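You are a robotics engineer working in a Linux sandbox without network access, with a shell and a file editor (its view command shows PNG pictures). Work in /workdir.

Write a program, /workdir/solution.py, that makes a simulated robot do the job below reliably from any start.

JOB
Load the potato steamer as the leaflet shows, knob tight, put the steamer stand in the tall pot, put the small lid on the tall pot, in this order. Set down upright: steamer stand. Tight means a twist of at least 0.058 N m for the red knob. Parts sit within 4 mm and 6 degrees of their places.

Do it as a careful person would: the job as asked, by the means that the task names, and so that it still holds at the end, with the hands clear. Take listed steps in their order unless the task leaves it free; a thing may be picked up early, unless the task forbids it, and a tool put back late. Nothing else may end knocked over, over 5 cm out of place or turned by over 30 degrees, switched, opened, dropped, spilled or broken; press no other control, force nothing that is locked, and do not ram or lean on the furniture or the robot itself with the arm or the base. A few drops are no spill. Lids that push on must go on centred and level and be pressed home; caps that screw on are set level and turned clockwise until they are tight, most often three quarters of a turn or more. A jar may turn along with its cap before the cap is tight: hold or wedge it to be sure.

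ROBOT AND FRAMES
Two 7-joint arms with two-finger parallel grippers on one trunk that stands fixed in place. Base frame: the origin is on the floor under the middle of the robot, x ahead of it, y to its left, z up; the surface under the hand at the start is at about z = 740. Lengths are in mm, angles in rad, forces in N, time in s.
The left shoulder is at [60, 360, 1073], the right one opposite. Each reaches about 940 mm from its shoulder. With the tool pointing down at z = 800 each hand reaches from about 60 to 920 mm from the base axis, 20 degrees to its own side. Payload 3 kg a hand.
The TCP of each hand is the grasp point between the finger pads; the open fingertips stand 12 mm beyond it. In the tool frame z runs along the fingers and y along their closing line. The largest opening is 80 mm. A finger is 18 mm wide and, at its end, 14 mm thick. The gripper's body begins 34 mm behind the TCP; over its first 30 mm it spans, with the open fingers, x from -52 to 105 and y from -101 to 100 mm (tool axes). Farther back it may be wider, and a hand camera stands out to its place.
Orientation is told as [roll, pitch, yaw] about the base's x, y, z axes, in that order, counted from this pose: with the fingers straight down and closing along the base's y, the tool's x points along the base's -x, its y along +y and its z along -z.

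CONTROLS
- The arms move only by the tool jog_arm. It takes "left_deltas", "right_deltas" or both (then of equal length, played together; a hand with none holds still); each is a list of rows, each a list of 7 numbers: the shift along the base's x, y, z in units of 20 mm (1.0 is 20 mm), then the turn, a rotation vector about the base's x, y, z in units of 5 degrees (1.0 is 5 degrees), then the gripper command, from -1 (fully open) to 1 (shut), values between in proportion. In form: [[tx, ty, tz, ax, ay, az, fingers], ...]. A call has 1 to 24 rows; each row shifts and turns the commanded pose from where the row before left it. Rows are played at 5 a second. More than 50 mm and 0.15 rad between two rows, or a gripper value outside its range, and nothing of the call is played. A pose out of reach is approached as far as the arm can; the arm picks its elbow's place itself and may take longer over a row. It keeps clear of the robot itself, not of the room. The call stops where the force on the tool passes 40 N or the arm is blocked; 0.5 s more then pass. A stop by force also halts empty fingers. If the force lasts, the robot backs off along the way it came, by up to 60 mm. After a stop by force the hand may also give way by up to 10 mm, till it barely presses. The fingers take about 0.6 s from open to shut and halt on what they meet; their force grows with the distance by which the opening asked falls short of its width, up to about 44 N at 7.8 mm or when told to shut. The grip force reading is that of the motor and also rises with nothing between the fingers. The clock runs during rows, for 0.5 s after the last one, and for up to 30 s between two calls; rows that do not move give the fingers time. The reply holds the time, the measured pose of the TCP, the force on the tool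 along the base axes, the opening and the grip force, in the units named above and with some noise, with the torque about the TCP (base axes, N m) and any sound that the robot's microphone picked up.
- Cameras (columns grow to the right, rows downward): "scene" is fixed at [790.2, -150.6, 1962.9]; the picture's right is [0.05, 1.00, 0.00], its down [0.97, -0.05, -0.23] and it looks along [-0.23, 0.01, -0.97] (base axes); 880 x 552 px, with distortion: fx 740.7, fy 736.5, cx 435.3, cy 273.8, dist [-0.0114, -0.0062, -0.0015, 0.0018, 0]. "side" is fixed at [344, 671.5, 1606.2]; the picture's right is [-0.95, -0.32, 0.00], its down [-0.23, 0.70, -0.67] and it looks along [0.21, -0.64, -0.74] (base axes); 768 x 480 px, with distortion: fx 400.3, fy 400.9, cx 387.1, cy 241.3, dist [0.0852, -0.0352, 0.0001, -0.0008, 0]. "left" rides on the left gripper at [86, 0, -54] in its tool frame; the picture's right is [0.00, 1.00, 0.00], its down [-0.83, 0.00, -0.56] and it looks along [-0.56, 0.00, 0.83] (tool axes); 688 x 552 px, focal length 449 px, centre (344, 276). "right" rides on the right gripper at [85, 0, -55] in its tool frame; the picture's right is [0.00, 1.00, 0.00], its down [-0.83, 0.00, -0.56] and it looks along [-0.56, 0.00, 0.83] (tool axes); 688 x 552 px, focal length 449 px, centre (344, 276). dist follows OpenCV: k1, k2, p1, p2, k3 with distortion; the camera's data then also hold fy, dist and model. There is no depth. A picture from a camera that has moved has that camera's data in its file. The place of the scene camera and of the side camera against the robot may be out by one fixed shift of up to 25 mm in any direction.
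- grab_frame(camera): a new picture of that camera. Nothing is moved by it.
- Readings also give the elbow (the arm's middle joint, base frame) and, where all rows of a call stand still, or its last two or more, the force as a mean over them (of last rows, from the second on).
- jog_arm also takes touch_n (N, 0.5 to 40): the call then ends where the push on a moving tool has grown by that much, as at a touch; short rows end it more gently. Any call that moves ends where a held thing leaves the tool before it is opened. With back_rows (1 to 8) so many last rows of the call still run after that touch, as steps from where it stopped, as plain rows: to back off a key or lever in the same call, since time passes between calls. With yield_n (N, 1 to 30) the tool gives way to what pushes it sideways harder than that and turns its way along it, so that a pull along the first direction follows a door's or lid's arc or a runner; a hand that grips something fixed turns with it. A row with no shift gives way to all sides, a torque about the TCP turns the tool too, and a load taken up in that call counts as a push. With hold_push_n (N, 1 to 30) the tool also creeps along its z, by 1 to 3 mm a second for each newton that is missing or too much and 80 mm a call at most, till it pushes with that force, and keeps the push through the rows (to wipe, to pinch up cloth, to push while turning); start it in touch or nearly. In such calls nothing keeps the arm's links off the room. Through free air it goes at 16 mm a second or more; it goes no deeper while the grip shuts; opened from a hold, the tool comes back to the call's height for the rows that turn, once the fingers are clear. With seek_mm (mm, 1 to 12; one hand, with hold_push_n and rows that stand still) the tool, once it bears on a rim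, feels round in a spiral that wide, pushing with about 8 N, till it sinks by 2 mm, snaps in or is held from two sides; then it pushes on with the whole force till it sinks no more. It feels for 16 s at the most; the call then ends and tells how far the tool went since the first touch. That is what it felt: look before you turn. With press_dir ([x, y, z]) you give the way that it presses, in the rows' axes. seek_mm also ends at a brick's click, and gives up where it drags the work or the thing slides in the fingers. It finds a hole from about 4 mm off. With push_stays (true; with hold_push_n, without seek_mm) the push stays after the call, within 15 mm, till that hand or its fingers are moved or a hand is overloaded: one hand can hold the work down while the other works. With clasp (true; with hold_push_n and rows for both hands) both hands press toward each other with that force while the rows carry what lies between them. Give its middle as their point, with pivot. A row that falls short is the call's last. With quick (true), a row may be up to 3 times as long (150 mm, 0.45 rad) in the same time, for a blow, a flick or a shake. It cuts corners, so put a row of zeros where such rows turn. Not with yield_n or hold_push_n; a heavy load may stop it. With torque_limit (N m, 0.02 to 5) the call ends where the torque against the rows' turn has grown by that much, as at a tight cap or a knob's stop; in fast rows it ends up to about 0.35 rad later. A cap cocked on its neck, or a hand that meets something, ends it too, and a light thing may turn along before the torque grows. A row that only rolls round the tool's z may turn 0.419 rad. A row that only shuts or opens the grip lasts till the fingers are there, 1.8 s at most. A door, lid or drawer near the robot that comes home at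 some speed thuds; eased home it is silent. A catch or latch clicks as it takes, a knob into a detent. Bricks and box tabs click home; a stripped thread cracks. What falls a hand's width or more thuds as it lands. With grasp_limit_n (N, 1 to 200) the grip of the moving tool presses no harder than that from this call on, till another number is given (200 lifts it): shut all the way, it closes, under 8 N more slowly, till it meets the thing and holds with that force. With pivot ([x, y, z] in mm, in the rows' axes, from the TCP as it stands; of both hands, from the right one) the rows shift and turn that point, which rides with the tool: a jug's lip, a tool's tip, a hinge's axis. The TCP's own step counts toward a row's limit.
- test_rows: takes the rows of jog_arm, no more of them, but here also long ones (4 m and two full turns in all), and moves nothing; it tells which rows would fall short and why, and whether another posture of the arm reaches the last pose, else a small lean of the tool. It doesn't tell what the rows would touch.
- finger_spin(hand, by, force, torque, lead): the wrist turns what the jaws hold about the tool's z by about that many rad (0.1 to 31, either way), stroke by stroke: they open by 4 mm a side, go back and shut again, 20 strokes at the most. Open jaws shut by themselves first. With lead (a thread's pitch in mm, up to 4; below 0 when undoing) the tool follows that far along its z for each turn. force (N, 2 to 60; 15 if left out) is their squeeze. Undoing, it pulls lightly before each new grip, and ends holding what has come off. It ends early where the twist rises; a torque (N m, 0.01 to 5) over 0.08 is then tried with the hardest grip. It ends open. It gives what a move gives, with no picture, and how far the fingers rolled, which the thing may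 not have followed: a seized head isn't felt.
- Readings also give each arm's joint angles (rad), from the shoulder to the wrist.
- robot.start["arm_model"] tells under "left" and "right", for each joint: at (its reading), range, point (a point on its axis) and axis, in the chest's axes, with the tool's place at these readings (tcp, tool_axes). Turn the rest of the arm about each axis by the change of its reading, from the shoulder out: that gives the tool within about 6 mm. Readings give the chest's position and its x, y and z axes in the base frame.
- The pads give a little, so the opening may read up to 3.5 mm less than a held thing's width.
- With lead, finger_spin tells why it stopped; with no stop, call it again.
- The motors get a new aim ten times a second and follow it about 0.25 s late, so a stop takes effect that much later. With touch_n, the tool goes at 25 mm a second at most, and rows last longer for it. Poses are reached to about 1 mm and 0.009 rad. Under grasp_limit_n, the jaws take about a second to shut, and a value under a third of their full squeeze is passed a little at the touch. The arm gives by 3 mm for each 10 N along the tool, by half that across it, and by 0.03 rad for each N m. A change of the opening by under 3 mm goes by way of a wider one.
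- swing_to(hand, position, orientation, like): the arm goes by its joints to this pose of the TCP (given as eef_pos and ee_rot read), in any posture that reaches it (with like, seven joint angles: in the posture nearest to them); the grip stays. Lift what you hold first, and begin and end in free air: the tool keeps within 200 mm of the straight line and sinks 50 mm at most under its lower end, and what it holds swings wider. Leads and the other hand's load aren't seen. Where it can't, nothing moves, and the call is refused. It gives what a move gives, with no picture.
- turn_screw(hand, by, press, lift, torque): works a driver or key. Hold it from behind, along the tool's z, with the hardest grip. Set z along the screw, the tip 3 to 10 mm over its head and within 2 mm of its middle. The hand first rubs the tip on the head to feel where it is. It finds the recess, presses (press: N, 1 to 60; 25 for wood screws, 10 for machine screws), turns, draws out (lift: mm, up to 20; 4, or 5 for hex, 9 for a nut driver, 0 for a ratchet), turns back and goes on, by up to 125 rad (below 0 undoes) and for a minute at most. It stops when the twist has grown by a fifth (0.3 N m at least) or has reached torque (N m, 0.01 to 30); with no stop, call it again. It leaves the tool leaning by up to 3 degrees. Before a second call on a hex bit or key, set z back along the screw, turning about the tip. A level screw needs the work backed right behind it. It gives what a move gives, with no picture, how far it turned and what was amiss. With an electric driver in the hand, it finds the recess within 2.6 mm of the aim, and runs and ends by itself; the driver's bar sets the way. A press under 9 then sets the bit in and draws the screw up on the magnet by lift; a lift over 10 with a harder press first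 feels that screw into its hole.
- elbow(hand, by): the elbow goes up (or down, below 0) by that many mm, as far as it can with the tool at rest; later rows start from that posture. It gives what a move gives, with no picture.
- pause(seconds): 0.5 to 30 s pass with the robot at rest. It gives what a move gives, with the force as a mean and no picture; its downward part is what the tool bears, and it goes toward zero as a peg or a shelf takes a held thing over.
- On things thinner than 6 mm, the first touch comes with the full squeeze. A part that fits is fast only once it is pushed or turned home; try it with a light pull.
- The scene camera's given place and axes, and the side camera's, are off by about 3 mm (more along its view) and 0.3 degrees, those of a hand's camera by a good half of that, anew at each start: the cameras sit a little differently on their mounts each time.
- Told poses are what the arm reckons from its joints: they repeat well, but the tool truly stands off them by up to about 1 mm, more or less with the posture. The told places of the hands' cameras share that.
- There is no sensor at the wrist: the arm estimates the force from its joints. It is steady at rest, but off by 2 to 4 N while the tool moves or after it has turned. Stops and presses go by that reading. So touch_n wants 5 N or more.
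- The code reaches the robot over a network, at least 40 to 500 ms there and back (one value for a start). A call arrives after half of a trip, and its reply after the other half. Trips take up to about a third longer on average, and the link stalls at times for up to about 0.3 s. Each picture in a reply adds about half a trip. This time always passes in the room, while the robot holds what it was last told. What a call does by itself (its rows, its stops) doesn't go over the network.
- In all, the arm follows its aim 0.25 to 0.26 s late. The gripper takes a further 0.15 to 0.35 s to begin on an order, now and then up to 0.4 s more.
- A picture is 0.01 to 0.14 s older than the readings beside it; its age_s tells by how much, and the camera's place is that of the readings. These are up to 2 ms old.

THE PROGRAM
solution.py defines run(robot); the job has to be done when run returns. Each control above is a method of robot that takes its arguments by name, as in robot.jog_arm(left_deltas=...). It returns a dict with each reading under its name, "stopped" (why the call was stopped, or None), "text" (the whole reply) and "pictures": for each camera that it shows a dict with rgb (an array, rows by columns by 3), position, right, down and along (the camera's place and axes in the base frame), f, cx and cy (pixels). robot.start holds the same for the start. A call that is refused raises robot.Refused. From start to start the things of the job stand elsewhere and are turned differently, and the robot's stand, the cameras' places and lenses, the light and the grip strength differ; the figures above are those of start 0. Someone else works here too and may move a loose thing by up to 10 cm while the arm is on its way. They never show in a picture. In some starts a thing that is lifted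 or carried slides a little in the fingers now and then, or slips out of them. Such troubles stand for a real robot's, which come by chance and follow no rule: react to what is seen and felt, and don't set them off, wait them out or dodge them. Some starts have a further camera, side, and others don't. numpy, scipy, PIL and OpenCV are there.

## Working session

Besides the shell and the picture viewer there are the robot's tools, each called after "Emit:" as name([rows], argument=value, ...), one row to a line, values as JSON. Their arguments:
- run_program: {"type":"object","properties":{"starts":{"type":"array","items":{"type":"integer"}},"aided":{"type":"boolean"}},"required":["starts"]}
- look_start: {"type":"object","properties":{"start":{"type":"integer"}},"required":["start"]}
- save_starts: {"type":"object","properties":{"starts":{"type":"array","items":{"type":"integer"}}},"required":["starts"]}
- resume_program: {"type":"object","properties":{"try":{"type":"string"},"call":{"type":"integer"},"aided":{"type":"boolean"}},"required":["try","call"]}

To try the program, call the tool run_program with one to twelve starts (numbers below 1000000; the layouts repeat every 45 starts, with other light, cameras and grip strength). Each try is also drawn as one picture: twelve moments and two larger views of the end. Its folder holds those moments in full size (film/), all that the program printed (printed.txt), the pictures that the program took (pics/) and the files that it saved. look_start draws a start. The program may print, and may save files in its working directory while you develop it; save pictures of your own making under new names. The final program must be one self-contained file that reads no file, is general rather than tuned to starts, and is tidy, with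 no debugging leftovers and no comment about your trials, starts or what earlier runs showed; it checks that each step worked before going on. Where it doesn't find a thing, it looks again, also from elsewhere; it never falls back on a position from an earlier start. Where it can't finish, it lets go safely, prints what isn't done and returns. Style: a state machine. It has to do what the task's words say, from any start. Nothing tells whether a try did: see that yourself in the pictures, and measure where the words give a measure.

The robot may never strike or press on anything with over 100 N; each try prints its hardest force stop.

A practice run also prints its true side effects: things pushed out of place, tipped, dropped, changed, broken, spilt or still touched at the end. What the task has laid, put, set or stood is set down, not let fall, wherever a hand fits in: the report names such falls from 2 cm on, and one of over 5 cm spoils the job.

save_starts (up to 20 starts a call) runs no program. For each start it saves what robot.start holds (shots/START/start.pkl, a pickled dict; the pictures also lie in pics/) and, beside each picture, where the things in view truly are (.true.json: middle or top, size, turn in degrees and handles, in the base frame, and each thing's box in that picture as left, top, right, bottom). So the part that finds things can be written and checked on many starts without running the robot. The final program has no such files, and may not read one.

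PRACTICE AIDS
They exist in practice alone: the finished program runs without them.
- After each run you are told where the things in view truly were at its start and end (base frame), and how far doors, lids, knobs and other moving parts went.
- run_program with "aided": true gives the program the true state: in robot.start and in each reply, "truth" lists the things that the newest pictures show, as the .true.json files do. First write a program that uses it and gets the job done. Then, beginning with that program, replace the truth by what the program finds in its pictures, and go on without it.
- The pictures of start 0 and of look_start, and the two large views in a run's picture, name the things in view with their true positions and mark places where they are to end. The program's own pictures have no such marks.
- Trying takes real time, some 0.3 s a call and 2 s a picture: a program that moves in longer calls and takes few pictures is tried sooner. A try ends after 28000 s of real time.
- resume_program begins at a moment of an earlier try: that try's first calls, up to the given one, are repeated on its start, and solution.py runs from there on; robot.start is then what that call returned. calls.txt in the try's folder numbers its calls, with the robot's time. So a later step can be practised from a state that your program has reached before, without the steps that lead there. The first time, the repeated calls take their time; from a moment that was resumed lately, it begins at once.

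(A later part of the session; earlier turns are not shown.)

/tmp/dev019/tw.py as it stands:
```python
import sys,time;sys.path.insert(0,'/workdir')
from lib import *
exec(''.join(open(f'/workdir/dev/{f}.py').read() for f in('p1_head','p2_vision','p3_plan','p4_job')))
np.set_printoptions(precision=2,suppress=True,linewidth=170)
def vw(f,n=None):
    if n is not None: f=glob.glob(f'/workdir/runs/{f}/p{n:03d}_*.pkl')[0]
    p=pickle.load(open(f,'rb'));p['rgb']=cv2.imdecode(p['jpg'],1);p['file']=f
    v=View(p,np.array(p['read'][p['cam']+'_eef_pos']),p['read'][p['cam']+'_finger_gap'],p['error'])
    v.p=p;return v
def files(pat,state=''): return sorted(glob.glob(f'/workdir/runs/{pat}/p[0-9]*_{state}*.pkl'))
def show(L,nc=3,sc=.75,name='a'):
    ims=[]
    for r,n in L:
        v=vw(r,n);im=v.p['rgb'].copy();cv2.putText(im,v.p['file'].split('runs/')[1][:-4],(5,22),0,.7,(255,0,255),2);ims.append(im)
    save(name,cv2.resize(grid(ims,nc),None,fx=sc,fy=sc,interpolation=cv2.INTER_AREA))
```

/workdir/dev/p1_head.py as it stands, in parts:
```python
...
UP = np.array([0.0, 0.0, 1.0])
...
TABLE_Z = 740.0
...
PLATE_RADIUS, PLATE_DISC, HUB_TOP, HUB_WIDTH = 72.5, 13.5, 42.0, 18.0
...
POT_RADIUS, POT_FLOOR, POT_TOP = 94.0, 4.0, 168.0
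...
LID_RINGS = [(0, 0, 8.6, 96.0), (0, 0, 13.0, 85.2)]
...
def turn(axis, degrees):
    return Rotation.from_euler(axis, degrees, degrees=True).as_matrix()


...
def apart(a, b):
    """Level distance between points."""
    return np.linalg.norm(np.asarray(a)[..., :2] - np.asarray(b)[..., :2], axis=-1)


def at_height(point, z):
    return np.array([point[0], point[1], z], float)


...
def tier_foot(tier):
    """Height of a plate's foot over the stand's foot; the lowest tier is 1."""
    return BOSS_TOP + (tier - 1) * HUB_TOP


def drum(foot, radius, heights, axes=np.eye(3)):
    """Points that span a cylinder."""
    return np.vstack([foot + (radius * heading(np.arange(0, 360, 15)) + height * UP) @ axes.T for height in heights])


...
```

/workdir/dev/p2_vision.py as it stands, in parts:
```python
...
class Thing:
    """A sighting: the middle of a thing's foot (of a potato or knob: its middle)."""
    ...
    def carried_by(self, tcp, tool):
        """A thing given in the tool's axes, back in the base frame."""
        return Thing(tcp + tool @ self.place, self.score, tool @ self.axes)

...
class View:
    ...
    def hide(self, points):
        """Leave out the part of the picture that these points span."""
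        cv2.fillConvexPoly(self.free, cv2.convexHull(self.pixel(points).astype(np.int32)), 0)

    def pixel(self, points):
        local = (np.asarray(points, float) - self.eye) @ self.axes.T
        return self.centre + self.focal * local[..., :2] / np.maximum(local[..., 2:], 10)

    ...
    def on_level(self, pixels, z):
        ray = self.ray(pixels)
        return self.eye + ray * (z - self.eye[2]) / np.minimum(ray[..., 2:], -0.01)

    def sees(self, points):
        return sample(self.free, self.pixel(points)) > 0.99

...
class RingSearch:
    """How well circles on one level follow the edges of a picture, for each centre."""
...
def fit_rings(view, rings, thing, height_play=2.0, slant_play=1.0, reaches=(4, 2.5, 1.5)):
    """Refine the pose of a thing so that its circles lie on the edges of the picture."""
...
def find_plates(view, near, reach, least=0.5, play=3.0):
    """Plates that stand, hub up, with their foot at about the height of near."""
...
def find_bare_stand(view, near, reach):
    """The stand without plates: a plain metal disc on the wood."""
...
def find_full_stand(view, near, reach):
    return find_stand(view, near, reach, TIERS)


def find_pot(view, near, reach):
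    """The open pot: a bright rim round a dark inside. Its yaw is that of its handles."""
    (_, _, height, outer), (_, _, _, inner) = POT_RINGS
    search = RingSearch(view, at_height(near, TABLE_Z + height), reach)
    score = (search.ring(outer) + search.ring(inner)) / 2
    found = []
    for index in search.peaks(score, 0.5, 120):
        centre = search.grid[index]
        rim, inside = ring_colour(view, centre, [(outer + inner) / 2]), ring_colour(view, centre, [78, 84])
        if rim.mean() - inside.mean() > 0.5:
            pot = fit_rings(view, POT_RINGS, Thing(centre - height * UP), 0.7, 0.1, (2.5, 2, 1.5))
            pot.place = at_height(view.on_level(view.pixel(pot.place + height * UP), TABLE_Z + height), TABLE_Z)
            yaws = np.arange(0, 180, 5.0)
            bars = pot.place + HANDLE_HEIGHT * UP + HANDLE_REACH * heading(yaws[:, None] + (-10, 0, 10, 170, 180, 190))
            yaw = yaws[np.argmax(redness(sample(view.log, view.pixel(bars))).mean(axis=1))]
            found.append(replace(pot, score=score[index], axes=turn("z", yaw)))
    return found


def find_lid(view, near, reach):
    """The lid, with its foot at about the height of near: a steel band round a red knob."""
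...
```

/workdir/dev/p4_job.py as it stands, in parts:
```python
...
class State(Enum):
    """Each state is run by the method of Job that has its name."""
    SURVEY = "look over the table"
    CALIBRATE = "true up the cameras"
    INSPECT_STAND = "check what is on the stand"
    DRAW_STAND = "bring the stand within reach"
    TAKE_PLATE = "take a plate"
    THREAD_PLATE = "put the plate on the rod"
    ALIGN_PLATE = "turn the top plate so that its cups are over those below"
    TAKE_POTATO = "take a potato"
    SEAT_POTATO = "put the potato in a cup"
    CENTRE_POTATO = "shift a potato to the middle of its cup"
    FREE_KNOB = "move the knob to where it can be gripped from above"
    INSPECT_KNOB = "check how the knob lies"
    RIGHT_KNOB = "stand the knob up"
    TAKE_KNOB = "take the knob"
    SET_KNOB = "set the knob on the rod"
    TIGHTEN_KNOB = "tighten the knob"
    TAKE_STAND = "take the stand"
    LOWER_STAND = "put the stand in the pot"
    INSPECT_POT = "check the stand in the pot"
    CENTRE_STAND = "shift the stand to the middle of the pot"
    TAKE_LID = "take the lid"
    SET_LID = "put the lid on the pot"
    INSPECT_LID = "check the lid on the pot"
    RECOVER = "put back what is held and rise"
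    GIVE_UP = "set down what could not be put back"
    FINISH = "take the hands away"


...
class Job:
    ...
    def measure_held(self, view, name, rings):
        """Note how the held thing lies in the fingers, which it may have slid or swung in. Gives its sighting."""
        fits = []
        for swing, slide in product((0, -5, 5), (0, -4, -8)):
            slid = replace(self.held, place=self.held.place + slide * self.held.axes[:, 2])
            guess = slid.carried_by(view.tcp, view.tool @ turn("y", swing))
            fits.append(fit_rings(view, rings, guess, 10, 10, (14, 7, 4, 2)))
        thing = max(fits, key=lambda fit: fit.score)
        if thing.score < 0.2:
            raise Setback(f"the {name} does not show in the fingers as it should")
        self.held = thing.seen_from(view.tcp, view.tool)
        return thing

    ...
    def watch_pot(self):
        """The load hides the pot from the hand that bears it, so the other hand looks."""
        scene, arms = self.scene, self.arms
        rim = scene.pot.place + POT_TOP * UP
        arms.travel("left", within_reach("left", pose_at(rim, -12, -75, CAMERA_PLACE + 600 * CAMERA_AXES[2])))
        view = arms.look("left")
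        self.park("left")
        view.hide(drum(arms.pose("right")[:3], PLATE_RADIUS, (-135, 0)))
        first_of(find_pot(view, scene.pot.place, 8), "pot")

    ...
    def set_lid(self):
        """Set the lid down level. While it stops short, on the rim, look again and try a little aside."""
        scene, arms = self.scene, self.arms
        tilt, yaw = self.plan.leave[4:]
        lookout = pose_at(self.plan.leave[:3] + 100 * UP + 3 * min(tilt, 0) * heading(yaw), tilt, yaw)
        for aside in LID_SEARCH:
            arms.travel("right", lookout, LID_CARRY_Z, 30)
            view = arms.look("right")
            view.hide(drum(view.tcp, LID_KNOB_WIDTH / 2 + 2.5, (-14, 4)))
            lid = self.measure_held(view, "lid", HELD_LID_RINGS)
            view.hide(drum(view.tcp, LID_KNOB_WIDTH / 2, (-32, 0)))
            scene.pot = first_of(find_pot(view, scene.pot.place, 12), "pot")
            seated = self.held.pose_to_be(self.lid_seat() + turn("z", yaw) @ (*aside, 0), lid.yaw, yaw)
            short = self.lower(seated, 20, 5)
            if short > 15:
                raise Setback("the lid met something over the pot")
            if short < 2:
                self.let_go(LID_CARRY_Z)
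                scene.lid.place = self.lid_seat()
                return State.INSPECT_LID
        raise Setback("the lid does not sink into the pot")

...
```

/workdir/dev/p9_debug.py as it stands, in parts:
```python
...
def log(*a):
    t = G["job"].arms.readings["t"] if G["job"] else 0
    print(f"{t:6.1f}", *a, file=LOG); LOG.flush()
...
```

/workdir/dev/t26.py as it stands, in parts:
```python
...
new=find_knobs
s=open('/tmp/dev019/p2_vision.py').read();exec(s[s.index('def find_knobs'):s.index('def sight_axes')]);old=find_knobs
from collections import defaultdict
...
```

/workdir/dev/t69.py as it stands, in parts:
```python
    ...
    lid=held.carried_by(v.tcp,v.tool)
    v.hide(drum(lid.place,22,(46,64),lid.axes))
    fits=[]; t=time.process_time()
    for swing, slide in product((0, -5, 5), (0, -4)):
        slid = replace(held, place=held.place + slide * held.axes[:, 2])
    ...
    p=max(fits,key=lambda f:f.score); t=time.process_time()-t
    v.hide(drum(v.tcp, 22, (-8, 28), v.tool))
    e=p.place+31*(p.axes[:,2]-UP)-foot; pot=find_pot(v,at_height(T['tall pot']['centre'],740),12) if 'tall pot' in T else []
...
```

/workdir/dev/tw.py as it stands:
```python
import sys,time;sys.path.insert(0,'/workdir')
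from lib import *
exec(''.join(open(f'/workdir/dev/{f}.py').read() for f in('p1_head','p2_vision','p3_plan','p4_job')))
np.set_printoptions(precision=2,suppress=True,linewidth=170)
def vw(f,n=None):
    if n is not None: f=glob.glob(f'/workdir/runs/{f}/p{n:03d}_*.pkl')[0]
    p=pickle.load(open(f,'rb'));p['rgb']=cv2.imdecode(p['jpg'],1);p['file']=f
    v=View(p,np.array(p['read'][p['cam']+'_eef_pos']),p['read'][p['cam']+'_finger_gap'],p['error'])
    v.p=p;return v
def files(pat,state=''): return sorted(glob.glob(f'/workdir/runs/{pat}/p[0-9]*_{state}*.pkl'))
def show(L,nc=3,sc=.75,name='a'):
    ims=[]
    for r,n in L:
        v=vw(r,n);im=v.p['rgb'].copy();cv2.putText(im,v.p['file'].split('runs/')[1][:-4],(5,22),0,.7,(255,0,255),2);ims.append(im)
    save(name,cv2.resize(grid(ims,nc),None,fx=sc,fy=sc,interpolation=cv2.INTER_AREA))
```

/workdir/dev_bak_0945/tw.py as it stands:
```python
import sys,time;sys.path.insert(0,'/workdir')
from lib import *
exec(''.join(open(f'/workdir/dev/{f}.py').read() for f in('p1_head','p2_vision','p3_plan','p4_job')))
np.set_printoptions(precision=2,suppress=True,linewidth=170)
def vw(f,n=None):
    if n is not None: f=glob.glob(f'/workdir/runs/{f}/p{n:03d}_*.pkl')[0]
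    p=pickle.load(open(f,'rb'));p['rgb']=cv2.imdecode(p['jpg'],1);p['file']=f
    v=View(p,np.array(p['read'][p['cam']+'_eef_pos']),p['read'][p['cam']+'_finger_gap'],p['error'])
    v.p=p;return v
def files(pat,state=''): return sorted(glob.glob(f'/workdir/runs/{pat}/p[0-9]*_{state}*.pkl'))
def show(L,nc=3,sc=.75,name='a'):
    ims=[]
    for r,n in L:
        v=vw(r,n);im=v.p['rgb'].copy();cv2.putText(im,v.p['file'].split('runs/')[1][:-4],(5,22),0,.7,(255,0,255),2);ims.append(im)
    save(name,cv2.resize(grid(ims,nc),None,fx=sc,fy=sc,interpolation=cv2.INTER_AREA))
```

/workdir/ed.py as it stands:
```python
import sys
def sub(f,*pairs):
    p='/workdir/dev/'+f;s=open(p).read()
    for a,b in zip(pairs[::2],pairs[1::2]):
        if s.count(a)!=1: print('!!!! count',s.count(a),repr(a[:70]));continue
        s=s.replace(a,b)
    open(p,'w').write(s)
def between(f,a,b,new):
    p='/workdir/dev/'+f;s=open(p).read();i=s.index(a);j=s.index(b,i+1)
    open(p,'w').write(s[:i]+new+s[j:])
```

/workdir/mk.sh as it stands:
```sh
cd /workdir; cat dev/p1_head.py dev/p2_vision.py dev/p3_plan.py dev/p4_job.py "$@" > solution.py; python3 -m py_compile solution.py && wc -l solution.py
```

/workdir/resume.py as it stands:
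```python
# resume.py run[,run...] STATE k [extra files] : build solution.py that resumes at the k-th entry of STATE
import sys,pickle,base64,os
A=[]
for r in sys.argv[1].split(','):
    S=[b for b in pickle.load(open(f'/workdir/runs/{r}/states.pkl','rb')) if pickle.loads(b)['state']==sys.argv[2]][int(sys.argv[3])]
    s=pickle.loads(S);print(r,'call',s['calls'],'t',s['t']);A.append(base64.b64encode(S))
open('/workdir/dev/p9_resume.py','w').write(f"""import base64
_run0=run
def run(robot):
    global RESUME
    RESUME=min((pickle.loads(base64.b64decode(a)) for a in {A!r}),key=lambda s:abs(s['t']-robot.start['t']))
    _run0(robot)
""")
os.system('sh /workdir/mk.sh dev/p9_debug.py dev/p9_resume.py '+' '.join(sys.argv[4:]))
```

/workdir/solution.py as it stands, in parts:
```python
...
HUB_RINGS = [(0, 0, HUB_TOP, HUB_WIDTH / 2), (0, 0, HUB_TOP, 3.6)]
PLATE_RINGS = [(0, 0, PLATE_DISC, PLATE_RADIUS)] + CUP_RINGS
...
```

Emit:
resume_program(try="044_start176", call=710, aided=true)

```text
start 176: the program ran to its end; ended at 1380 s after 19 calls; force stops 0; side effects: none; picture: runs/048_start176/film.png
truly, at the start (base frame, mm): steamer stand middle [805.0, 71.0, 819.0], turned -112.0 degrees; steaming plate middle [671.0, 426.0, 765.0], turned -88.0 degrees; scrubbed potato middle [650.0, 114.0, 754.0], turned -139.0 degrees; scrubbed potato middle [584.0, 67.0, 754.0], turned 167.0 degrees; scrubbed potato middle [642.0, 9.0, 754.0], turned 52.0 degrees; steaming plate middle [677.0, 256.0, 765.0], turned -88.0 degrees; scrubbed potato middle [572.0, -257.0, 754.0], turned 21.0 degrees; scrubbed potato middle [646.0, -95.0, 758.0], turned 84.0 degrees; scrubbed potato middle [604.0, -168.0, 758.0], turned 74.0 degrees; steaming plate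 middle [830.0, 432.0, 765.0], turned -88.0 degrees; scrubbed potato middle [698.0, -162.0, 758.0], turned -113.0 degrees; scrubbed potato middle [656.0, -238.0, 754.0], turned 40.0 degrees; scrubbed potato middle [576.0, 0.0, 754.0], turned 58.0 degrees; red knob middle [881.0, 254.0, 757.0], turned 124.0 degrees; tall pot middle [768.0, -410.0, 824.0], turned 70.0 degrees; small lid middle [870.0, -140.0, 771.0], turned -90.0 degrees
truly, at the end (base frame, mm): steamer stand middle [854.0, -441.0, 823.0], turned -134.0 degrees; steaming plate middle [853.0, -441.0, 827.0], turned -178.0 degrees; scrubbed potato middle [816.0, -422.0, 781.0], turned 167.0 degrees; scrubbed potato middle [859.0, -484.0, 864.0], turned -95.0 degrees; scrubbed potato middle [889.0, -418.0, 781.0], turned 89.0 degrees; steaming plate middle [854.0, -441.0, 785.0], turned -56.0 degrees; scrubbed potato middle [814.0, -423.0, 823.0], turned 123.0 degrees; scrubbed potato middle [856.0, -481.0, 823.0], turned -18.0 degrees; scrubbed potato middle [814.0, -422.0, 864.0], turned 64.0 degrees; steaming plate middle [853.0, -441.0, 869.0], turned -175.0 degrees; scrubbed potato middle [860.0, -485.0, 781.0], turned -167.0 degrees; scrubbed potato middle [888.0, -417.0, 864.0], turned 17.0 degrees; scrubbed potato middle [892.0, -417.0, 822.0], turned 161.0 degrees; red knob middle [854.0, -441.0, 903.0], turned 38.0 degrees; tall pot middle [857.0, -441.0, 824.0], turned 70.0 degrees; small lid middle [858.0, -440.0, 932.0], turned -90.0 degrees
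The steamer is loaded and in the pot, and the lid is on.
```

Emit:
resume_program(try="044_start131", call=547, aided=true)

```text
start 131: the program ran to its end; ended at 1094 s after 19 calls; force stops 0; side effects: none; picture: runs/049_start131/film.png
truly, at the start (base frame, mm): steamer stand middle [805.0, 71.0, 819.0], turned -112.0 degrees; steaming plate middle [671.0, 425.0, 765.0], turned -88.0 degrees; scrubbed potato middle [650.0, 114.0, 754.0], turned -139.0 degrees; scrubbed potato middle [584.0, 67.0, 754.0], turned 167.0 degrees; scrubbed potato middle [642.0, 9.0, 754.0], turned 52.0 degrees; steaming plate middle [677.0, 256.0, 765.0], turned -88.0 degrees; scrubbed potato middle [572.0, -257.0, 754.0], turned 21.0 degrees; scrubbed potato middle [646.0, -95.0, 758.0], turned 84.0 degrees; scrubbed potato middle [604.0, -168.0, 758.0], turned 73.0 degrees; steaming plate middle [831.0, 431.0, 765.0], turned -88.0 degrees; scrubbed potato middle [698.0, -163.0, 758.0], turned -113.0 degrees; scrubbed potato middle [656.0, -238.0, 754.0], turned 40.0 degrees; scrubbed potato middle [576.0, 0.0, 754.0], turned 58.0 degrees; red knob middle [881.0, 253.0, 757.0], turned 124.0 degrees; tall pot middle [768.0, -410.0, 824.0], turned 70.0 degrees; small lid middle [870.0, -140.0, 771.0], turned -90.0 degrees
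truly, at the end (base frame, mm): steamer stand middle [768.0, -409.0, 823.0], turned -150.0 degrees; steaming plate middle [768.0, -409.0, 827.0], turned 173.0 degrees; scrubbed potato middle [737.0, -381.0, 780.0], turned 151.0 degrees; scrubbed potato middle [735.0, -382.0, 864.0], turned 41.0 degrees; scrubbed potato middle [811.0, -392.0, 780.0], turned 140.0 degrees; steaming plate middle [768.0, -409.0, 785.0], turned -68.0 degrees; scrubbed potato middle [807.0, -394.0, 864.0], turned -1.0 degrees; scrubbed potato middle [804.0, -392.0, 823.0], turned 89.0 degrees; scrubbed potato middle [760.0, -451.0, 864.0], turned -3.0 degrees; steaming plate middle [768.0, -410.0, 869.0], turned 171.0 degrees; scrubbed potato middle [762.0, -454.0, 780.0], turned 154.0 degrees; scrubbed potato middle [765.0, -452.0, 822.0], turned 178.0 degrees; scrubbed potato middle [735.0, -383.0, 822.0], turned -71.0 degrees; red knob middle [768.0, -409.0, 903.0], turned 13.0 degrees; tall pot middle [768.0, -410.0, 824.0], turned 70.0 degrees; small lid middle [768.0, -408.0, 932.0], turned -160.0 degrees
The steamer is loaded and in the pot, and the lid is on.
```

```bash
cd /workdir; grep -hE "held|short|find_lid|find_pot " runs/048_start176/log.txt runs/049_start131/log.txt | cut -c1-200
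cat > dev/t71.py <<'E'
exec(open('/workdir/dev/tw.py').read())
E=[]
for f in files('0[2-4]*','INSPECT_POT'):
    v=vw(f); T={t['name']:t for t in v.p['truth']}
    if 'tall pot' not in T or 'steamer stand' not in T: continue
    pot=find_pot(v,at_height(T['tall pot']['centre'],740)+(2,-3,0),20)
    st=pot and find_full_stand(v,at_height(pot[0].place,744),22)
    if not st: print(f,'none',bool(pot)); continue
    a=(pot[0].place-T['tall pot']['centre'])[:2]; b=(st[0].place-T['steamer stand']['centre'])[:2]; E.append(np.r_[a,b,b-a,pot[0].score])
    if abs(b-a).max()>1.3: print(f[14:],'tilt %.0f'%np.degrees(v.p['read']['right_ee_rot'][1]),a,b)
print(len(E),np.mean(E,0),np.std(E,0),np.min(E,0))
E=[];miss=0
for f in files('0[3-4]*','SURVEY')[::3]+files('0[3-4]*','LOWER_STAND'):
    v=vw(f); T={t['name']:t for t in v.p['truth']}
    if 'tall pot' not in T or not v.sees(at_height(T['tall pot']['centre'],908)): continue
    pot=find_pot(v,at_height(T['tall pot']['centre'],740)+(2,-3,0),30)
    if not pot: miss+=1; print('miss',f); continue
    E.append(np.r_[(pot[0].place-T['tall pot']['centre'])[:2],pot[0].score])
print(len(E),miss,np.mean(E,0),np.std(E,0),np.min(E,0),np.max(E,0))
E=[];miss=0
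for f in files('0[3-4]*','SURVEY')[::3]:
    v=vw(f); T={t['name']:t for t in v.p['truth']}
    if 'small lid' not in T or not v.sees(at_height(T['small lid']['centre'],797)): continue
    pot=find_lid(v,at_height(T['small lid']['centre'],740)+(2,-3,0),30)
    LR=LID_RINGS; LID_RINGS=[(0, 0, 4.5, 97.4), (0, 0, 13.5, 85.0)]; old=find_lid(v,at_height(T['small lid']['centre'],740)+(2,-3,0),30); LID_RINGS=LR
    if not pot: miss+=1; print('miss',f,bool(old)); continue
    E.append(np.r_[(pot[0].place-T['small lid']['centre'])[:2],pot[0].score,old[0].score if old else 0])
print(len(E),miss,np.mean(E,0),np.std(E,0),np.min(E,0),np.max(E,0))
E
python dev/t71.py
cat > dev/x2.py <<'E'
LID_SEARCH=[(x-2.5,y+2.5) for x,y in LID_SEARCH]
E
python resume.py 043_start86,034_start2002,044_start131 TAKE_LID 0 dev/x2.py
```

```text
1349.8    find_lid [ 868.5 -137.1  739.3] [(array([ 869.6, -139.2,  740.6]), 0.74, np.float64(-0.0), np.float64(0.2), 'err', array([-0.4,  0.8]))]
1366.7    held [18.6  0.4 56.6] -> [18.1  0.1 57. ] [-0.2  0.4  0.1] 0.52
1366.7    find_pot [ 853.7 -440.4  739.9] [(array([ 857.5, -440.7,  740. ]), 0.84, np.float64(170.0), np.float64(0.0), 'err', array([0.5, 0.3]))]
1371.3    short 0.3 [ 855.2 -440.6  960.8   -0.6  -19.8   10.2]
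1376.8    find_lid [ 857.5 -440.7  901. ] [(array([ 857.5, -439.7,  901.4]), 0.84, np.float64(0.0), np.float64(0.5), 'err', array([-0.5,  0.3]))]
1061.2    find_lid [ 871.5 -138.6  739.5] [(array([ 869.9, -140.3,  740.5]), 0.72, np.float64(-0.0), np.float64(0.3), 'err', array([-0.1, -0.3]))]
1079.5    held [20.1  0.3 56.8] -> [19.8  0.4 57.2] [ 0.3  0.9 -0.1] 0.46
1079.5    find_pot [ 766.2 -410.   739.9] [(array([ 768.6, -410.1,  740. ]), 0.8, np.float64(175.0), np.float64(0.0), 'err', array([ 0.6, -0.1]))]
1083.6    short -0.4 [ 767.5 -408.4  961.5   -0.3  -21.   -59.6]
1090.9    find_lid [ 768.6 -410.1  901. ] [(array([ 767.9, -408.3,  901.2]), 0.87, np.float64(0.0), np.float64(0.6), 'err', array([-0.1, -0.3]))]
026_start231/p075_INSPECT_POT.pkl tilt 30 [-0.27  0.42] [ 0.2  -1.18]
026_start427/p082_INSPECT_POT.pkl tilt 10 [-0.74 -1.11] [-2.51 -1.44]
028_start1244/p111_INSPECT_POT.pkl tilt 20 [-1.2  -1.67] [-2.52 -1.32]
039_start2798/p131_INSPECT_POT.pkl tilt 20 [-0.6  0.6] [-0.37 -0.82]
043_start41/p084_INSPECT_POT.pkl tilt 10 [-2.28 -0.41] [-4.36 -0.93]
043_start41/p087_INSPECT_POT.pkl tilt 10 [-2.31 -0.43] [-4.28 -0.66]
043_start86/p097_INSPECT_POT.pkl tilt 10 [-0.84  0.08] [-2.78  0.81]
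56 [-0.76 -0.03 -0.97 -0.11 -0.21 -0.08  0.93] [0.86 0.71 1.26 0.84 0.75 0.59 0.02] [-2.49 -1.67 -4.36 -1.45 -2.08 -1.6   0.85]
miss /workdir/runs/034_start1726/p003_SURVEY.pkl
miss /workdir/runs/034_start2002/p003_SURVEY.pkl
miss /workdir/runs/039_start2992/p040_SURVEY.pkl
miss /workdir/runs/039_start2992/p105_SURVEY.pkl
miss /workdir/runs/044_start85/p084_LOWER_STAND.pkl
144 5 [ 0.4  -1.73  0.8 ] [1.63 2.36 0.15] [-5.67 -8.44  0.5 ] [4.34 1.79 0.95]
miss /workdir/runs/039_start2992/p105_SURVEY.pkl False
miss /workdir/runs/039_start2992/p111_SURVEY.pkl False
miss /workdir/runs/039_start2992/p117_SURVEY.pkl False
miss /workdir/runs/039_start2992/p123_SURVEY.pkl False
miss /workdir/runs/039_start2992/p129_SURVEY.pkl False
miss /workdir/runs/039_start2992/p132_SURVEY.pkl False
miss /workdir/runs/039_start2992/p141_SURVEY.pkl False
miss /workdir/runs/039_start2992/p149_SURVEY.pkl False
miss /workdir/runs/039_start2992/p155_SURVEY.pkl False
miss /workdir/runs/039_start2992/p158_SURVEY.pkl False
miss /workdir/runs/039_start2992/p167_SURVEY.pkl False
250 11 [-0.62 -0.21  0.83  0.81] [1.8  1.38 0.08 0.09] [-7.03 -5.16  0.51  0.48] [2.2  3.51 0.95 0.94]
1963 solution.py
043_start86 call 521 t 1115.1
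034_start2002 call 494 t 951.9
044_start131 call 547 t 1056.7
```

```bash
cd /workdir; cat > dev/t72.py <<'E'
exec(open('/workdir/dev/tw.py').read())
import re
NEW=POT_RINGS
for f in files('0[3-4]*','LOWER_STAND'):
    v=vw(f); T={t['name']:t for t in v.p['truth']}
    if 'tall pot' not in T or v.p['cam']!='left': continue
    v.hide(drum(np.array(v.p['read']['right_eef_pos']), PLATE_RADIUS, (-135, 0)))
    n=int(f.split('/p')[-1][:3]); L=open(f.rsplit('/',1)[0]+'/log.txt').read().split('\n'); i=[k for k,l in enumerate(L) if f' look {n} ' in l][0]
    near=np.array(re.search(r'\[(.*?)\]',L[i+1]).group(1).split(),float)
    out=[]
    for POT_RINGS in (NEW,[(0,0,168,94),(0,0,168,91)]):
        p=find_pot(v,near,20); q=find_pot(v,near,8); out.append((p and ((p[0].place-near)[:2].round(1),round(float(p[0].score),2)),bool(q)))
    print(f[14:-16],(near-T['tall pot']['centre'])[:2].round(1),out)
E
python dev/t72.py
```

```text
Traceback (most recent call last):
  File "/workdir/dev/t72.py", line 13, in <module>
    print(f[14:-16],(near-T['tall pot']['centre'])[:2].round(1),out)
                     ~~~~^~~~~~~~~~~~~~~~~~~~~~~~
ValueError: operands could not be broadcast together with shapes (6,) (3,) 
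```

Emit:
resume_program(try="044_start131", call=547, aided=true)

```text
start 131: the program ran to its end; ended at 1095 s after 20 calls; force stops 0; side effects: none; picture: runs/050_start131/film.png
truly, at the start (base frame, mm): steamer stand middle [805.0, 71.0, 819.0], turned -112.0 degrees; steaming plate middle [671.0, 425.0, 765.0], turned -88.0 degrees; scrubbed potato middle [650.0, 114.0, 754.0], turned -139.0 degrees; scrubbed potato middle [584.0, 67.0, 754.0], turned 167.0 degrees; scrubbed potato middle [642.0, 9.0, 754.0], turned 52.0 degrees; steaming plate middle [677.0, 256.0, 765.0], turned -88.0 degrees; scrubbed potato middle [572.0, -257.0, 754.0], turned 21.0 degrees; scrubbed potato middle [646.0, -95.0, 758.0], turned 84.0 degrees; scrubbed potato middle [604.0, -168.0, 758.0], turned 73.0 degrees; steaming plate middle [831.0, 431.0, 765.0], turned -88.0 degrees; scrubbed potato middle [698.0, -163.0, 758.0], turned -113.0 degrees; scrubbed potato middle [656.0, -238.0, 754.0], turned 40.0 degrees; scrubbed potato middle [576.0, 0.0, 754.0], turned 58.0 degrees; red knob middle [881.0, 253.0, 757.0], turned 124.0 degrees; tall pot middle [768.0, -410.0, 824.0], turned 70.0 degrees; small lid middle [870.0, -140.0, 771.0], turned -90.0 degrees
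truly, at the end (base frame, mm): scrubbed potato middle [807.0, -394.0, 864.0], turned -1.0 degrees; scrubbed potato middle [760.0, -451.0, 864.0], turned -3.0 degrees; steaming plate middle [768.0, -410.0, 869.0], turned 171.0 degrees; red knob middle [768.0, -409.0, 903.0], turned 13.0 degrees; tall pot middle [768.0, -410.0, 824.0], turned 70.0 degrees; small lid middle [769.0, -408.0, 932.0], turned -160.0 degrees
The steamer is loaded and in the pot, and the lid is on.
```

```bash
cd /workdir; sed -n '/SET_LID/,$p' runs/050_start131/log.txt | grep -v truth | cut -c1-200; sed -i 's/L\[i+1\])/[l for l in L[i:] if "find_pot " in l][0])/' dev/t72.py; python dev/t72.py
cat > dev/x2.py <<'E'
LID_SEARCH=[(x+3,y-2) for x,y in LID_SEARCH]
E
python resume.py 043_start86,034_start2002,044_start131 TAKE_LID 0 dev/x2.py
```

```text
1070.5 == SET_LID (3, 0, True, True)
1077.8    move r 30 [ 735.  -355.9 1062.1    0.1  -20.1  -60.2] F [-1.7, 2.4, -3.8] 0.08 gap 40.7 40.8 [ 34  21 -33  99  -8  54  67]  
1080.2 look 92 right
1080.2    held [20.   0.2 57.1] -> [20.2  0.  57.5] [ 0.4  0.8 -0.1] 0.48
1080.2    find_pot [ 766.2 -410.   739.9] [(array([ 768.7, -410.4,  740. ]), 0.81, np.float64(175.0), np.float64(0.0), 'err', array([ 0.7, -0.4]))]
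1082.5    move r 3 [ 768.4 -405.5  981.5    0.1  -21.   -60.1] F [-1.9, 3.5, -3.3] 0.05 gap 40.7 40.5 [  9  29 -11  96 -18  46  71]  
1084.8    feel r 7 [ 768.7 -407.7  961.9    0.1  -21.   -60.2] F [0.3, -5.1, -1.5] 0.15 gap 40.7 41.4 [  9  30 -12  97 -18  44  72] stopped in row 7 (right hand): the force on the tool changed by as m
1084.8    short -0.0 [ 768.7 -405.7  961.9    0.1  -20.9  -60.1]
1087.9    let_go r 11 [ 768.4 -406.3 1020.     0.   -21.   -60.1] F [0.3, -1.5, -1.5] -0.08 gap 61.9 0.0 [  9  26 -12  94 -17  50  69]  
1087.9 == INSPECT_LID (3, 0, True, True)
1090.6    move r 10 [ 749.6 -410.2 1092.4    0.1   10.1   -0.1] F [1.4, -0.3, -0.9] 0.06 gap 61.9 0.0 [-6 35  3 63 -2 92 -3]  
1091.7 look 93 right
1091.7    find_lid [ 768.7 -410.4  901. ] [(array([ 768.5, -408.1,  901.4]), 0.86, np.float64(0.0), np.float64(0.7), 'err', array([-0.5, -0.1]))]
1091.7 == FINISH (3, 0, True, True)
1094.6    move r 11 [ 389.7 -345.  1299.9   -0.3   -0.2    0. ] F [0.9, -2.2, -0.1] 0.09 gap 61.9 0.0 [ -4 -38   4 120   2  98   0]  
032_start1137/p120 [-0.2 -0.1] [((array([ 0.4, -6.8]), 0.92), True), ((array([-0.6, -3.1]), 0.93), True)]
032_start1402/p150 [-2.1  0.5] [((array([ 2.9, -3.3]), 0.92), True), ((array([2. , 0.5]), 0.93), True)]
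032_start1545/p110 [-0.3  0.6] [((array([ 2.9, -5. ]), 0.94), True), ((array([ 2. , -1.6]), 0.94), True)]
032_start947/p109 [-0.4  0.5] [((array([ 2.5, -6.4]), 0.93), True), ((array([ 1.6, -2.8]), 0.93), True)]
034_start1626/p095 [-1.5 -1.1] [((array([ 1.4, -5.2]), 0.9), True), ((array([ 0.3, -1.4]), 0.91), True)]
034_start1726/p070 [-0.3 -0.4] [((array([ 3. , -5.7]), 0.93), True), ((array([ 2. , -2.2]), 0.93), True)]
034_start1772/p085 [-0.2  1.3] [((array([ 4., -6.]), 0.92), True), ((array([ 3.2, -2.9]), 0.93), True)]
034_start1864/p073 [-1.8  0. ] [((array([ 4.6, -5.7]), 0.91), True), ((array([ 4.1, -2.7]), 0.92), True)]
034_start1910/p072 [-1.8 -0.3] [((array([ 3.9, -5.5]), 0.94), True), ((array([ 2.9, -1.7]), 0.93), True)]
034_start1956/p087 [ 0.1 -0.4] [((array([ 2.5, -4.8]), 0.95), True), ((array([ 1.8, -1.4]), 0.95), True)]
034_start2002/p092 [-1.3 -1.1] [((array([ 3.1, -5.5]), 0.93), True), ((array([ 2. , -1.9]), 0.94), True)]
034_start2049/p079 [-0.7  0. ] [((array([ 2.1, -6.5]), 0.93), True), ((array([ 1.2, -3.3]), 0.94), True)]
036_start1680/p102 [-1.7 -0.1] [((array([ 4. , -4.9]), 0.92), True), ((array([ 3.2, -1.3]), 0.93), True)]
036_start2251/p085 [-0.6  0.8] [((array([ 1.3, -4.9]), 0.93), True), ((array([ 0.3, -1.2]), 0.94), True)]
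036_start2299/p087 [-0.4 -0.8] [((array([ 2.9, -6.4]), 0.92), True), ((array([ 1.9, -2.7]), 0.92), True)]
036_start2395/p100 [-0.8  0.6] [((array([ 2.7, -5.5]), 0.89), True), ((array([ 1.5, -2.5]), 0.91), True)]
036_start2498/p090 [-1.7  0. ] [((array([ 3. , -5.4]), 0.93), True), ((array([ 2.2, -2. ]), 0.93), True)]
039_start2750/p128 [-1.6  0. ] [((array([ 2.8, -4.1]), 0.93), True), ((array([ 1.8, -0.4]), 0.94), True)]
039_start2798/p130 [-1.5  0.7] [((array([ 3.9, -8.5]), 0.92), True), ((array([ 3.1, -5.2]), 0.94), True)]
039_start2847/p095 [0.8 0.7] [((array([ 2.7, -6.4]), 0.94), True), ((array([ 1.8, -3.2]), 0.94), True)]
039_start2895/p132 [0.2 0.7] [((array([ 3.1, -6. ]), 0.94), True), ((array([ 2.3, -2.8]), 0.94), True)]
039_start2943/p098 [0.  0.3] [((array([ 2.5, -6.7]), 0.94), True), ((array([ 1.5, -3. ]), 0.94), True)]
039_start2992/p099 [-1.3 -0.7] [((array([ 4.9, -6.5]), 0.91), True), ((array([ 3.7, -3.1]), 0.93), True)]
043_start40/p099 [-1.7 -1.6] [((array([ 4.3, -6.7]), 0.94), True), ((array([ 3.4, -3.2]), 0.94), True)]
043_start41/p083 [-2.8 -0.5] [((array([ 5.2, -5.2]), 0.93), True), ((array([ 3.9, -1.6]), 0.95), True)]
043_start86/p096 [-2.  0.] [((array([ 5.9, -6. ]), 0.94), True), ((array([ 5. , -2.7]), 0.95), True)]
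044_start131/p087 [-2.2 -0.1] [((array([ 6.2, -6.1]), 0.93), True), ((array([ 5. , -2.6]), 0.94), True)]
044_start176/p131 [-3.8  0.3] [((array([ 8.1, -5.3]), 0.9), True), ((array([ 6.4, -1.4]), 0.92), True)]
044_start85/p084 [-2.1 -0.1] [((array([ 5.3, -7.2]), 0.93), True), ((array([ 4.4, -4. ]), 0.93), True)]
1963 solution.py
043_start86 call 521 t 1115.1
034_start2002 call 494 t 951.9
044_start131 call 547 t 1056.7
```

Emit:
resume_program(try="034_start2002", call=494, aided=true)

```text
start 2002: the program ran to its end; ended at 1007 s after 33 calls; force stops 0; side effects: none; picture: runs/051_start2002/film.png
truly, at the start (base frame, mm): steamer stand middle [658.0, 24.0, 819.0], turned -84.0 degrees; steaming plate middle [539.0, 398.0, 765.0], turned 35.0 degrees; scrubbed potato middle [785.0, 44.0, 754.0], turned 9.0 degrees; scrubbed potato middle [477.0, -19.0, 754.0], turned -178.0 degrees; scrubbed potato middle [471.0, -363.0, 754.0], turned -135.0 degrees; steaming plate middle [567.0, 203.0, 765.0], turned -92.0 degrees; scrubbed potato middle [557.0, -165.0, 758.0], turned 80.0 degrees; scrubbed potato middle [518.0, 66.0, 754.0], turned -77.0 degrees; scrubbed potato middle [492.0, -214.0, 758.0], turned -61.0 degrees; steaming plate middle [733.0, 366.0, 765.0], turned -92.0 degrees; scrubbed potato middle [556.0, -32.0, 754.0], turned -9.0 degrees; scrubbed potato middle [763.0, -15.0, 754.0], turned -85.0 degrees; scrubbed potato middle [617.0, -199.0, 758.0], turned -20.0 degrees; red knob middle [714.0, 151.0, 757.0], turned 7.0 degrees; tall pot middle [698.0, -458.0, 824.0], turned 42.0 degrees; small lid middle [770.0, -190.0, 771.0], turned -90.0 degrees
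truly, at the end (base frame, mm): steamer stand middle [696.0, -458.0, 823.0], turned -123.0 degrees; steaming plate middle [697.0, -458.0, 869.0], turned 43.0 degrees; scrubbed potato middle [683.0, -498.0, 780.0], turned 7.0 degrees; scrubbed potato middle [740.0, -448.0, 864.0], turned 173.0 degrees; scrubbed potato middle [684.0, -500.0, 823.0], turned 178.0 degrees; steaming plate middle [697.0, -458.0, 785.0], turned -78.0 degrees; scrubbed potato middle [667.0, -428.0, 864.0], turned 42.0 degrees; scrubbed potato middle [739.0, -449.0, 781.0], turned -105.0 degrees; scrubbed potato middle [685.0, -498.0, 864.0], turned -173.0 degrees; steaming plate middle [697.0, -458.0, 827.0], turned 162.0 degrees; scrubbed potato middle [741.0, -450.0, 823.0], turned 83.0 degrees; scrubbed potato middle [668.0, -426.0, 780.0], turned -161.0 degrees; scrubbed potato middle [668.0, -426.0, 823.0], turned 60.0 degrees; red knob middle [696.0, -458.0, 903.0], turned 53.0 degrees; tall pot middle [698.0, -458.0, 824.0], turned 42.0 degrees; small lid middle [698.0, -460.0, 932.0], turned -91.0 degrees
The steamer is loaded and in the pot, and the lid is on.
```

```bash
cd /workdir; sed -n '/SET_LID/,$p' runs/051_start2002/log.txt | grep -E "held|short|find_|feel" | cut -c1-170
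python - <<'E'
from ed import *
sub('p2_vision.py','''    (_, _, height, outer), (_, _, _, inner) = POT_RINGS
    search = RingSearch(view, at_height(near, TABLE_Z + height), reach)''','''    (_, _, height, outer), (_, _, _, inner) = POT_RINGS
    search = RingSearch(view, at_height(near, TABLE_Z + POT_TOP), reach)''')
E
grep -n "def find_pot(" -A20 dev/p2_vision.py
python dev/t72.py | cut -c1-150 | tail -8; python dev/t69.py | awk '{print $NF, $(NF-1)}' | awk '{s+=$2; printf "%s ",$2} END{print s/NR}'; python dev/t71.py | grep -v ^miss
cat > dev/t73.py <<'E'
exec(open('/workdir/dev/tw.py').read())
for st in ('INSPECT_POT','INSPECT_STAND','SEAT_POTATO','SET_KNOB','TAKE_STAND'):
  E=[]
  fs=files('0[3-4]*',st)
  for f in fs[::max(1,len(fs)//70)]:
    v=vw(f); T=[t for t in v.p['truth'] if 'stand' in t['name']]; tiers=v.p['tiers']
    if not T or not tiers: continue
    P=[t for t in v.p['truth'] if 'plate' in t['name'] and apart(t['centre'],T[0]['centre'])<6]
    if not P: continue
    c=np.array(max(P,key=lambda t:t['centre'][2])['centre'])
    if st=='SEAT_POTATO': v.hide(drum(v.tcp, 19, (-10, 20), v.tool))
    if st=='SET_KNOB': v.hide(drum(v.tcp, 17, (-8, 22), v.tool))
    top=at_height(c,(744 if st=='INSPECT_POT' else 740)+tier_foot(tiers))
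    if abs(top[2]+21-c[2])>2: continue
    p=find_plates(v,top,12,.4,.7)
    if not p: continue
    p=p[0]; q=v.on_level(v.pixel(p.place+PLATE_DISC*UP),top[2]+PLATE_DISC)
    R=turn('z',np.degrees(v.p['read']['right_ee_rot' if v.p['cam']=='right' else 'left_ee_rot'][2]))
    E.append(np.r_[(p.place-top)@R,((q-top)@R)[:2]])
  print(st,len(E),np.mean(E,0),np.std(E,0),abs(np.array(E)).max(0))
E
python dev/t73.py
```

```text
 973.0    held [ 0.3  0.3 60. ] -> [-0.2 -0.2 59.8] [ 0.2 -0.3  0. ] 0.64
 973.0    find_pot [ 696.6 -458.8  739.9] [(array([ 698.3, -459.2,  740. ]), 0.9, np.float64(0.0), np.float64(0.0), 'err', array([ 0.3, -1.2]))]
 977.4    feel r 6 [ 701.5 -459.8  966.4   -0.3   -0.6   -0.3] F [-0.1, 0.1, -1.1] -0.08 gap 41.1 25.0 [  2  24 -12 103   6  54 -12] stopped in row 6 (right hand): the fo
 977.4    short 5.6 [ 701.  -460.9  960.8   -0.    -0.1   -0.1]
 980.0    held [-0.2 -0.2 59.8] -> [-2.1 -0.7 60. ] [ 0.2 -2.1 -0. ] 0.67
 980.0    find_pot [ 698.3 -459.2  740. ] [(array([ 698.3, -459.1,  740. ]), 0.9, np.float64(175.0), np.float64(0.0), 'err', array([ 0.3, -1.1]))]
 984.5    feel r 7 [ 700.7 -460.2  966.    -0.3    2.1    0.1] F [0.2, -0.6, -1.4] -0.05 gap 41.1 25.5 [  2  25 -12 100   5  58 -12] stopped in row 7 (right hand): the fo
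 984.5    short 4.9 [ 701.3 -460.7  961.1    0.2    2.1    0.2]
 987.1    held [-2.1 -0.7 60. ] -> [-3.9 -0.7 59.5] [ 0.3 -2.4  0. ] 0.66
 987.1    find_pot [ 698.3 -459.1  740. ] [(array([ 698.3, -459. ,  740. ]), 0.89, np.float64(0.0), np.float64(0.0), 'err', array([ 0.3, -1. ]))]
 991.5    feel r 7 [ 704.3 -460.   967.5    0.5    4.5    0.2] F [-0.2, 0.2, -2.1] -0.09 gap 41.1 24.9 [  1  27 -11  97   5  62 -12] stopped in row 6 (right hand): the fo
 991.5    short 6.8 [ 704.9 -460.8  960.7    0.5    4.5    0.1]
 994.1    held [-3.9 -0.7 59.5] -> [-5.7 -0.7 59.5] [ 0.2 -1.7  0. ] 0.67
 994.1    find_pot [ 698.3 -459.   740. ] [(array([ 698.4, -458.8,  740. ]), 0.87, np.float64(5.0), np.float64(0.0), 'err', array([ 0.4, -0.8]))]
 998.8    feel r 7 [ 699.2 -461.2  961.7    0.7    5.9   -0.3] F [0.0, 0.3, -2.3] 0.09 gap 41.1 24.8 [  0  27 -11  97   5  63 -12] stopped in row 7 (right hand): the forc
 998.8    short 0.9 [ 699.4 -460.9  960.8    0.7    6.2   -0.3]
1004.3    find_lid [ 698.4 -458.8  901. ] [(array([ 697.3, -461.4,  902.4]), 0.88, np.float64(-0.0), np.float64(0.7), 'err', array([-0.7, -1.4]))]
290:def find_pot(view, near, reach):
291-    """The open pot: a bright rim round a dark inside. Its yaw is that of its handles."""
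292-    (_, _, height, outer), (_, _, _, inner) = POT_RINGS
293-    search = RingSearch(view, at_height(near, TABLE_Z + POT_TOP), reach)
294-    score = (search.ring(outer) + search.ring(inner)) / 2
295-    found = []
296-    for index in search.peaks(score, 0.5, 120):
297-        centre = search.grid[index]
298-        rim, inside = ring_colour(view, centre, [(outer + inner) / 2]), ring_colour(view, centre, [78, 84])
299-        if rim.mean() - inside.mean() > 0.5:
300-            pot = fit_rings(view, POT_RINGS, Thing(centre - height * UP), 0.7, 0.1, (2.5, 2, 1.5))
301-            pot.place = at_height(view.on_level(view.pixel(pot.place + height * UP), TABLE_Z + height), TABLE_Z)
302-            yaws = np.arange(0, 180, 5.0)
303-            bars = pot.place + HANDLE_HEIGHT * UP + HANDLE_REACH * heading(yaws[:, None] + (-10, 0, 10, 170, 180, 190))
304-            yaw = yaws[np.argmax(redness(sample(view.log, view.pixel(bars))).mean(axis=1))]
305-            found.append(replace(pot, score=score[index], axes=turn("z", yaw)))
306-    return found
307-
308-
309-def find_lid(view, near, reach):
310-    """The lid, with its foot at about the height of near: a steel band round a red knob."""
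039_start2943/p098 [0.  0.3] [((array([ 2.5, -7.4]), 0.93), True), ((array([ 1.5, -3. ]), 0.94), True)]
039_start2992/p099 [-1.3 -0.7] [((array([ 5.2, -7. ]), 0.91), True), ((array([ 3.7, -3.1]), 0.93), True)]
043_start40/p099 [-1.7 -1.6] [((array([ 4.5, -7.3]), 0.93), True), ((array([ 3.4, -3.2]), 0.94), True)]
043_start41/p083 [-2.8 -0.5] [((array([ 5.3, -5.8]), 0.92), True), ((array([ 3.9, -1.6]), 0.95), True)]
043_start86/p096 [-2.  0.] [((array([ 6.1, -6.5]), 0.93), True), ((array([ 5. , -2.7]), 0.95), True)]
044_start131/p087 [-2.2 -0.1] [((array([ 6.3, -6.7]), 0.91), True), ((array([ 5. , -2.6]), 0.94), True)]
044_start176/p131 [-3.8  0.3] [((array([ 8.2, -6. ]), 0.89), True), ((array([ 6.4, -1.4]), 0.92), True)]
044_start85/p084 [-2.1 -0.1] [((array([ 4.9, -7.9]), 0.93), True), ((array([ 4.4, -4. ]), 0.93), True)]
0.6 1.3 0.7 1.0 1.7 1.0 0.5 0.6 0.4 1.2 1.5 0.5 1.5 1.5 1.3 2.2 1.4 0.5 1.2 1.0 1.1 1.0 1.0 1.1 0.7 0.5 0.7 0.8 0.8 1.7 0.6 1.6 0.8 0.7 1.3 0.2 0.6 0.8 0.9 1.3 1.7 1.5 1.1 [] 2.5 1.9 0.7 2.3 [] [] 2.9 [] 4.4 11.7 [] 1.3 0.8 2.8 1.3
026_start231/p075_INSPECT_POT.pkl tilt 30 [-0.27  0.41] [ 0.2  -1.18]
026_start427/p082_INSPECT_POT.pkl tilt 10 [-0.73 -1.12] [-2.52 -1.44]
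028_start1244/p111_INSPECT_POT.pkl tilt 20 [-1.2  -1.64] [-2.52 -1.33]
039_start2798/p131_INSPECT_POT.pkl tilt 20 [-0.51  0.59] [-0.37 -0.84]
043_start41/p084_INSPECT_POT.pkl tilt 10 [-1.73 -0.27] [-4.28 -0.95]
043_start41/p087_INSPECT_POT.pkl tilt 10 [-1.81 -0.3 ] [-4.34 -0.68]
043_start86/p097_INSPECT_POT.pkl tilt 10 [-0.81  0.06] [-2.78  0.8 ]
56 [-0.72 -0.03 -0.96 -0.11 -0.25 -0.09  0.88] [0.84 0.71 1.26 0.84 0.8  0.59 0.03] [-2.5  -1.64 -4.34 -1.45 -2.55 -1.59  0.77]
141 8 [ 0.77 -2.02  0.78] [1.59 2.44 0.13] [-5.01 -8.88  0.5 ] [4.75 1.82 0.95]
250 11 [-0.62 -0.21  0.83  0.81] [1.8  1.38 0.08 0.09] [-7.03 -5.16  0.51  0.48] [2.2  3.51 0.95 0.94]
INSPECT_POT 34 [-0.97 -0.03  0.5  -0.93 -0.03] [1.14 0.62 0.28 1.14 0.62] [3.33 1.37 1.14 3.33 1.41]
INSPECT_STAND 76 [-0.57 -0.15 -0.5  -0.58 -0.15] [0.7  0.62 0.34 0.71 0.62] [2.27 1.65 1.18 2.27 1.67]
SEAT_POTATO 84 [-0.5   0.1  -0.47 -0.59  0.1 ] [0.77 0.51 0.33 0.81 0.52] [2.7  1.19 1.08 2.7  1.31]
SET_KNOB 36 [-0.08  0.13 -0.79 -0.45  0.13] [0.74 0.54 0.3  0.8  0.55] [1.84 1.48 1.62 2.21 1.5 ]
TAKE_STAND 36 [-0.15  0.05 -0.72 -0.48  0.05] [0.62 0.5  0.28 0.69 0.5 ] [1.59 1.17 1.39 2.23 1.16]
```

```bash
cd /workdir; python - <<'E'
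from ed import *
sub('p2_vision.py','RingSearch(view, at_height(near, TABLE_Z + POT_TOP), reach)','RingSearch(view, at_height(near, TABLE_Z + height), reach)')
sub('p4_job.py','find_pot(view, scene.pot.place, 8)','find_pot(view, scene.pot.place, 12)')
E
python - <<'E'
s=open('/workdir/dev/t69.py').read()
s=s.replace("v.hide(drum(lid.place,22,(46,64),lid.axes))","v.hide(drum(v.tcp,22,(-14,4)))").replace("v.hide(drum(v.tcp, 22, (-8, 28), v.tool))","v.hide(drum(v.tcp,19.5,(-32,0)))").replace("(0, -4))","(0, -4, -8))")
open('/workdir/dev/t69.py','w').write(s)
E
python dev/t69.py | awk '{print $NF, $(NF-1)}' | awk '{s+=$2; printf "%s ",$2} END{print s/NR}'
cat > dev/t74.py <<'E'
exec(open('/workdir/dev/tw.py').read())
import re
E=[];miss=0
for f in files('0[3-4]*','CALIBRATE'):
    v=vw(f); T=[t for t in v.p['truth'] if 'stand' in t['name']]
    if not T: continue
    p=find_bare_stand(v,at_height(T[0]['centre'],740),15)
    if not p: miss+=1; continue
    E.append(p[0].place-at_height(T[0]['centre'],740))
print(len(E),miss,np.mean(E,0),np.std(E,0))
d=[]
for f in files('0[3-4]*','THREAD_PLATE')[::2]:
    view=v=vw(f); held=Thing(*v.p['held'][:1],axes=v.p['held'][1]); fits={}
    for swing, slide in product((0, -5, 5), (0, -4,-8)):
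        slid = replace(held, place=held.place + slide * held.axes[:, 2])
        fits[swing,slide]=fit_rings(view, PLATE_RINGS+HUB_RINGS, slid.carried_by(view.tcp, view.tool @ turn("y", swing)), 10, 10, (14, 7, 4, 2))
    a=max(fits.values(),key=lambda f:f.score); b=max([x for k,x in fits.items() if k[1]>-8],key=lambda f:f.score)
    d.append(np.linalg.norm(a.place-b.place))
print(np.sort(d)[-5:],len(d))
E
python dev/t74.py; sh mk.sh; python -m pyflakes solution.py 2>&1 | head; awk 'length>120' solution.py
```

```text
0.6 1.2 0.9 0.9 1.6 1.1 0.5 0.6 0.4 1.2 1.4 0.3 1.5 1.6 1.4 2.2 1.4 0.5 1.2 0.9 1.0 1.1 1.1 1.1 0.8 0.5 0.8 0.7 0.7 1.7 0.5 1.5 0.9 0.5 1.3 0.3 0.5 0.7 1.0 1.3 1.7 1.4 0.8 [] 1.8 1.8 0.3 0.9 3.2 1.1 3.0 2.4 11.7 3.7 3.2 1.3 0.7 0.9 1.36724
132 0 [-0.05 -0.33  0.26] [1.61 1.21 0.12]
[0.04 0.05 0.06 0.1  0.12] 58
1847 solution.py
python3.13: No module named pyflakes
```

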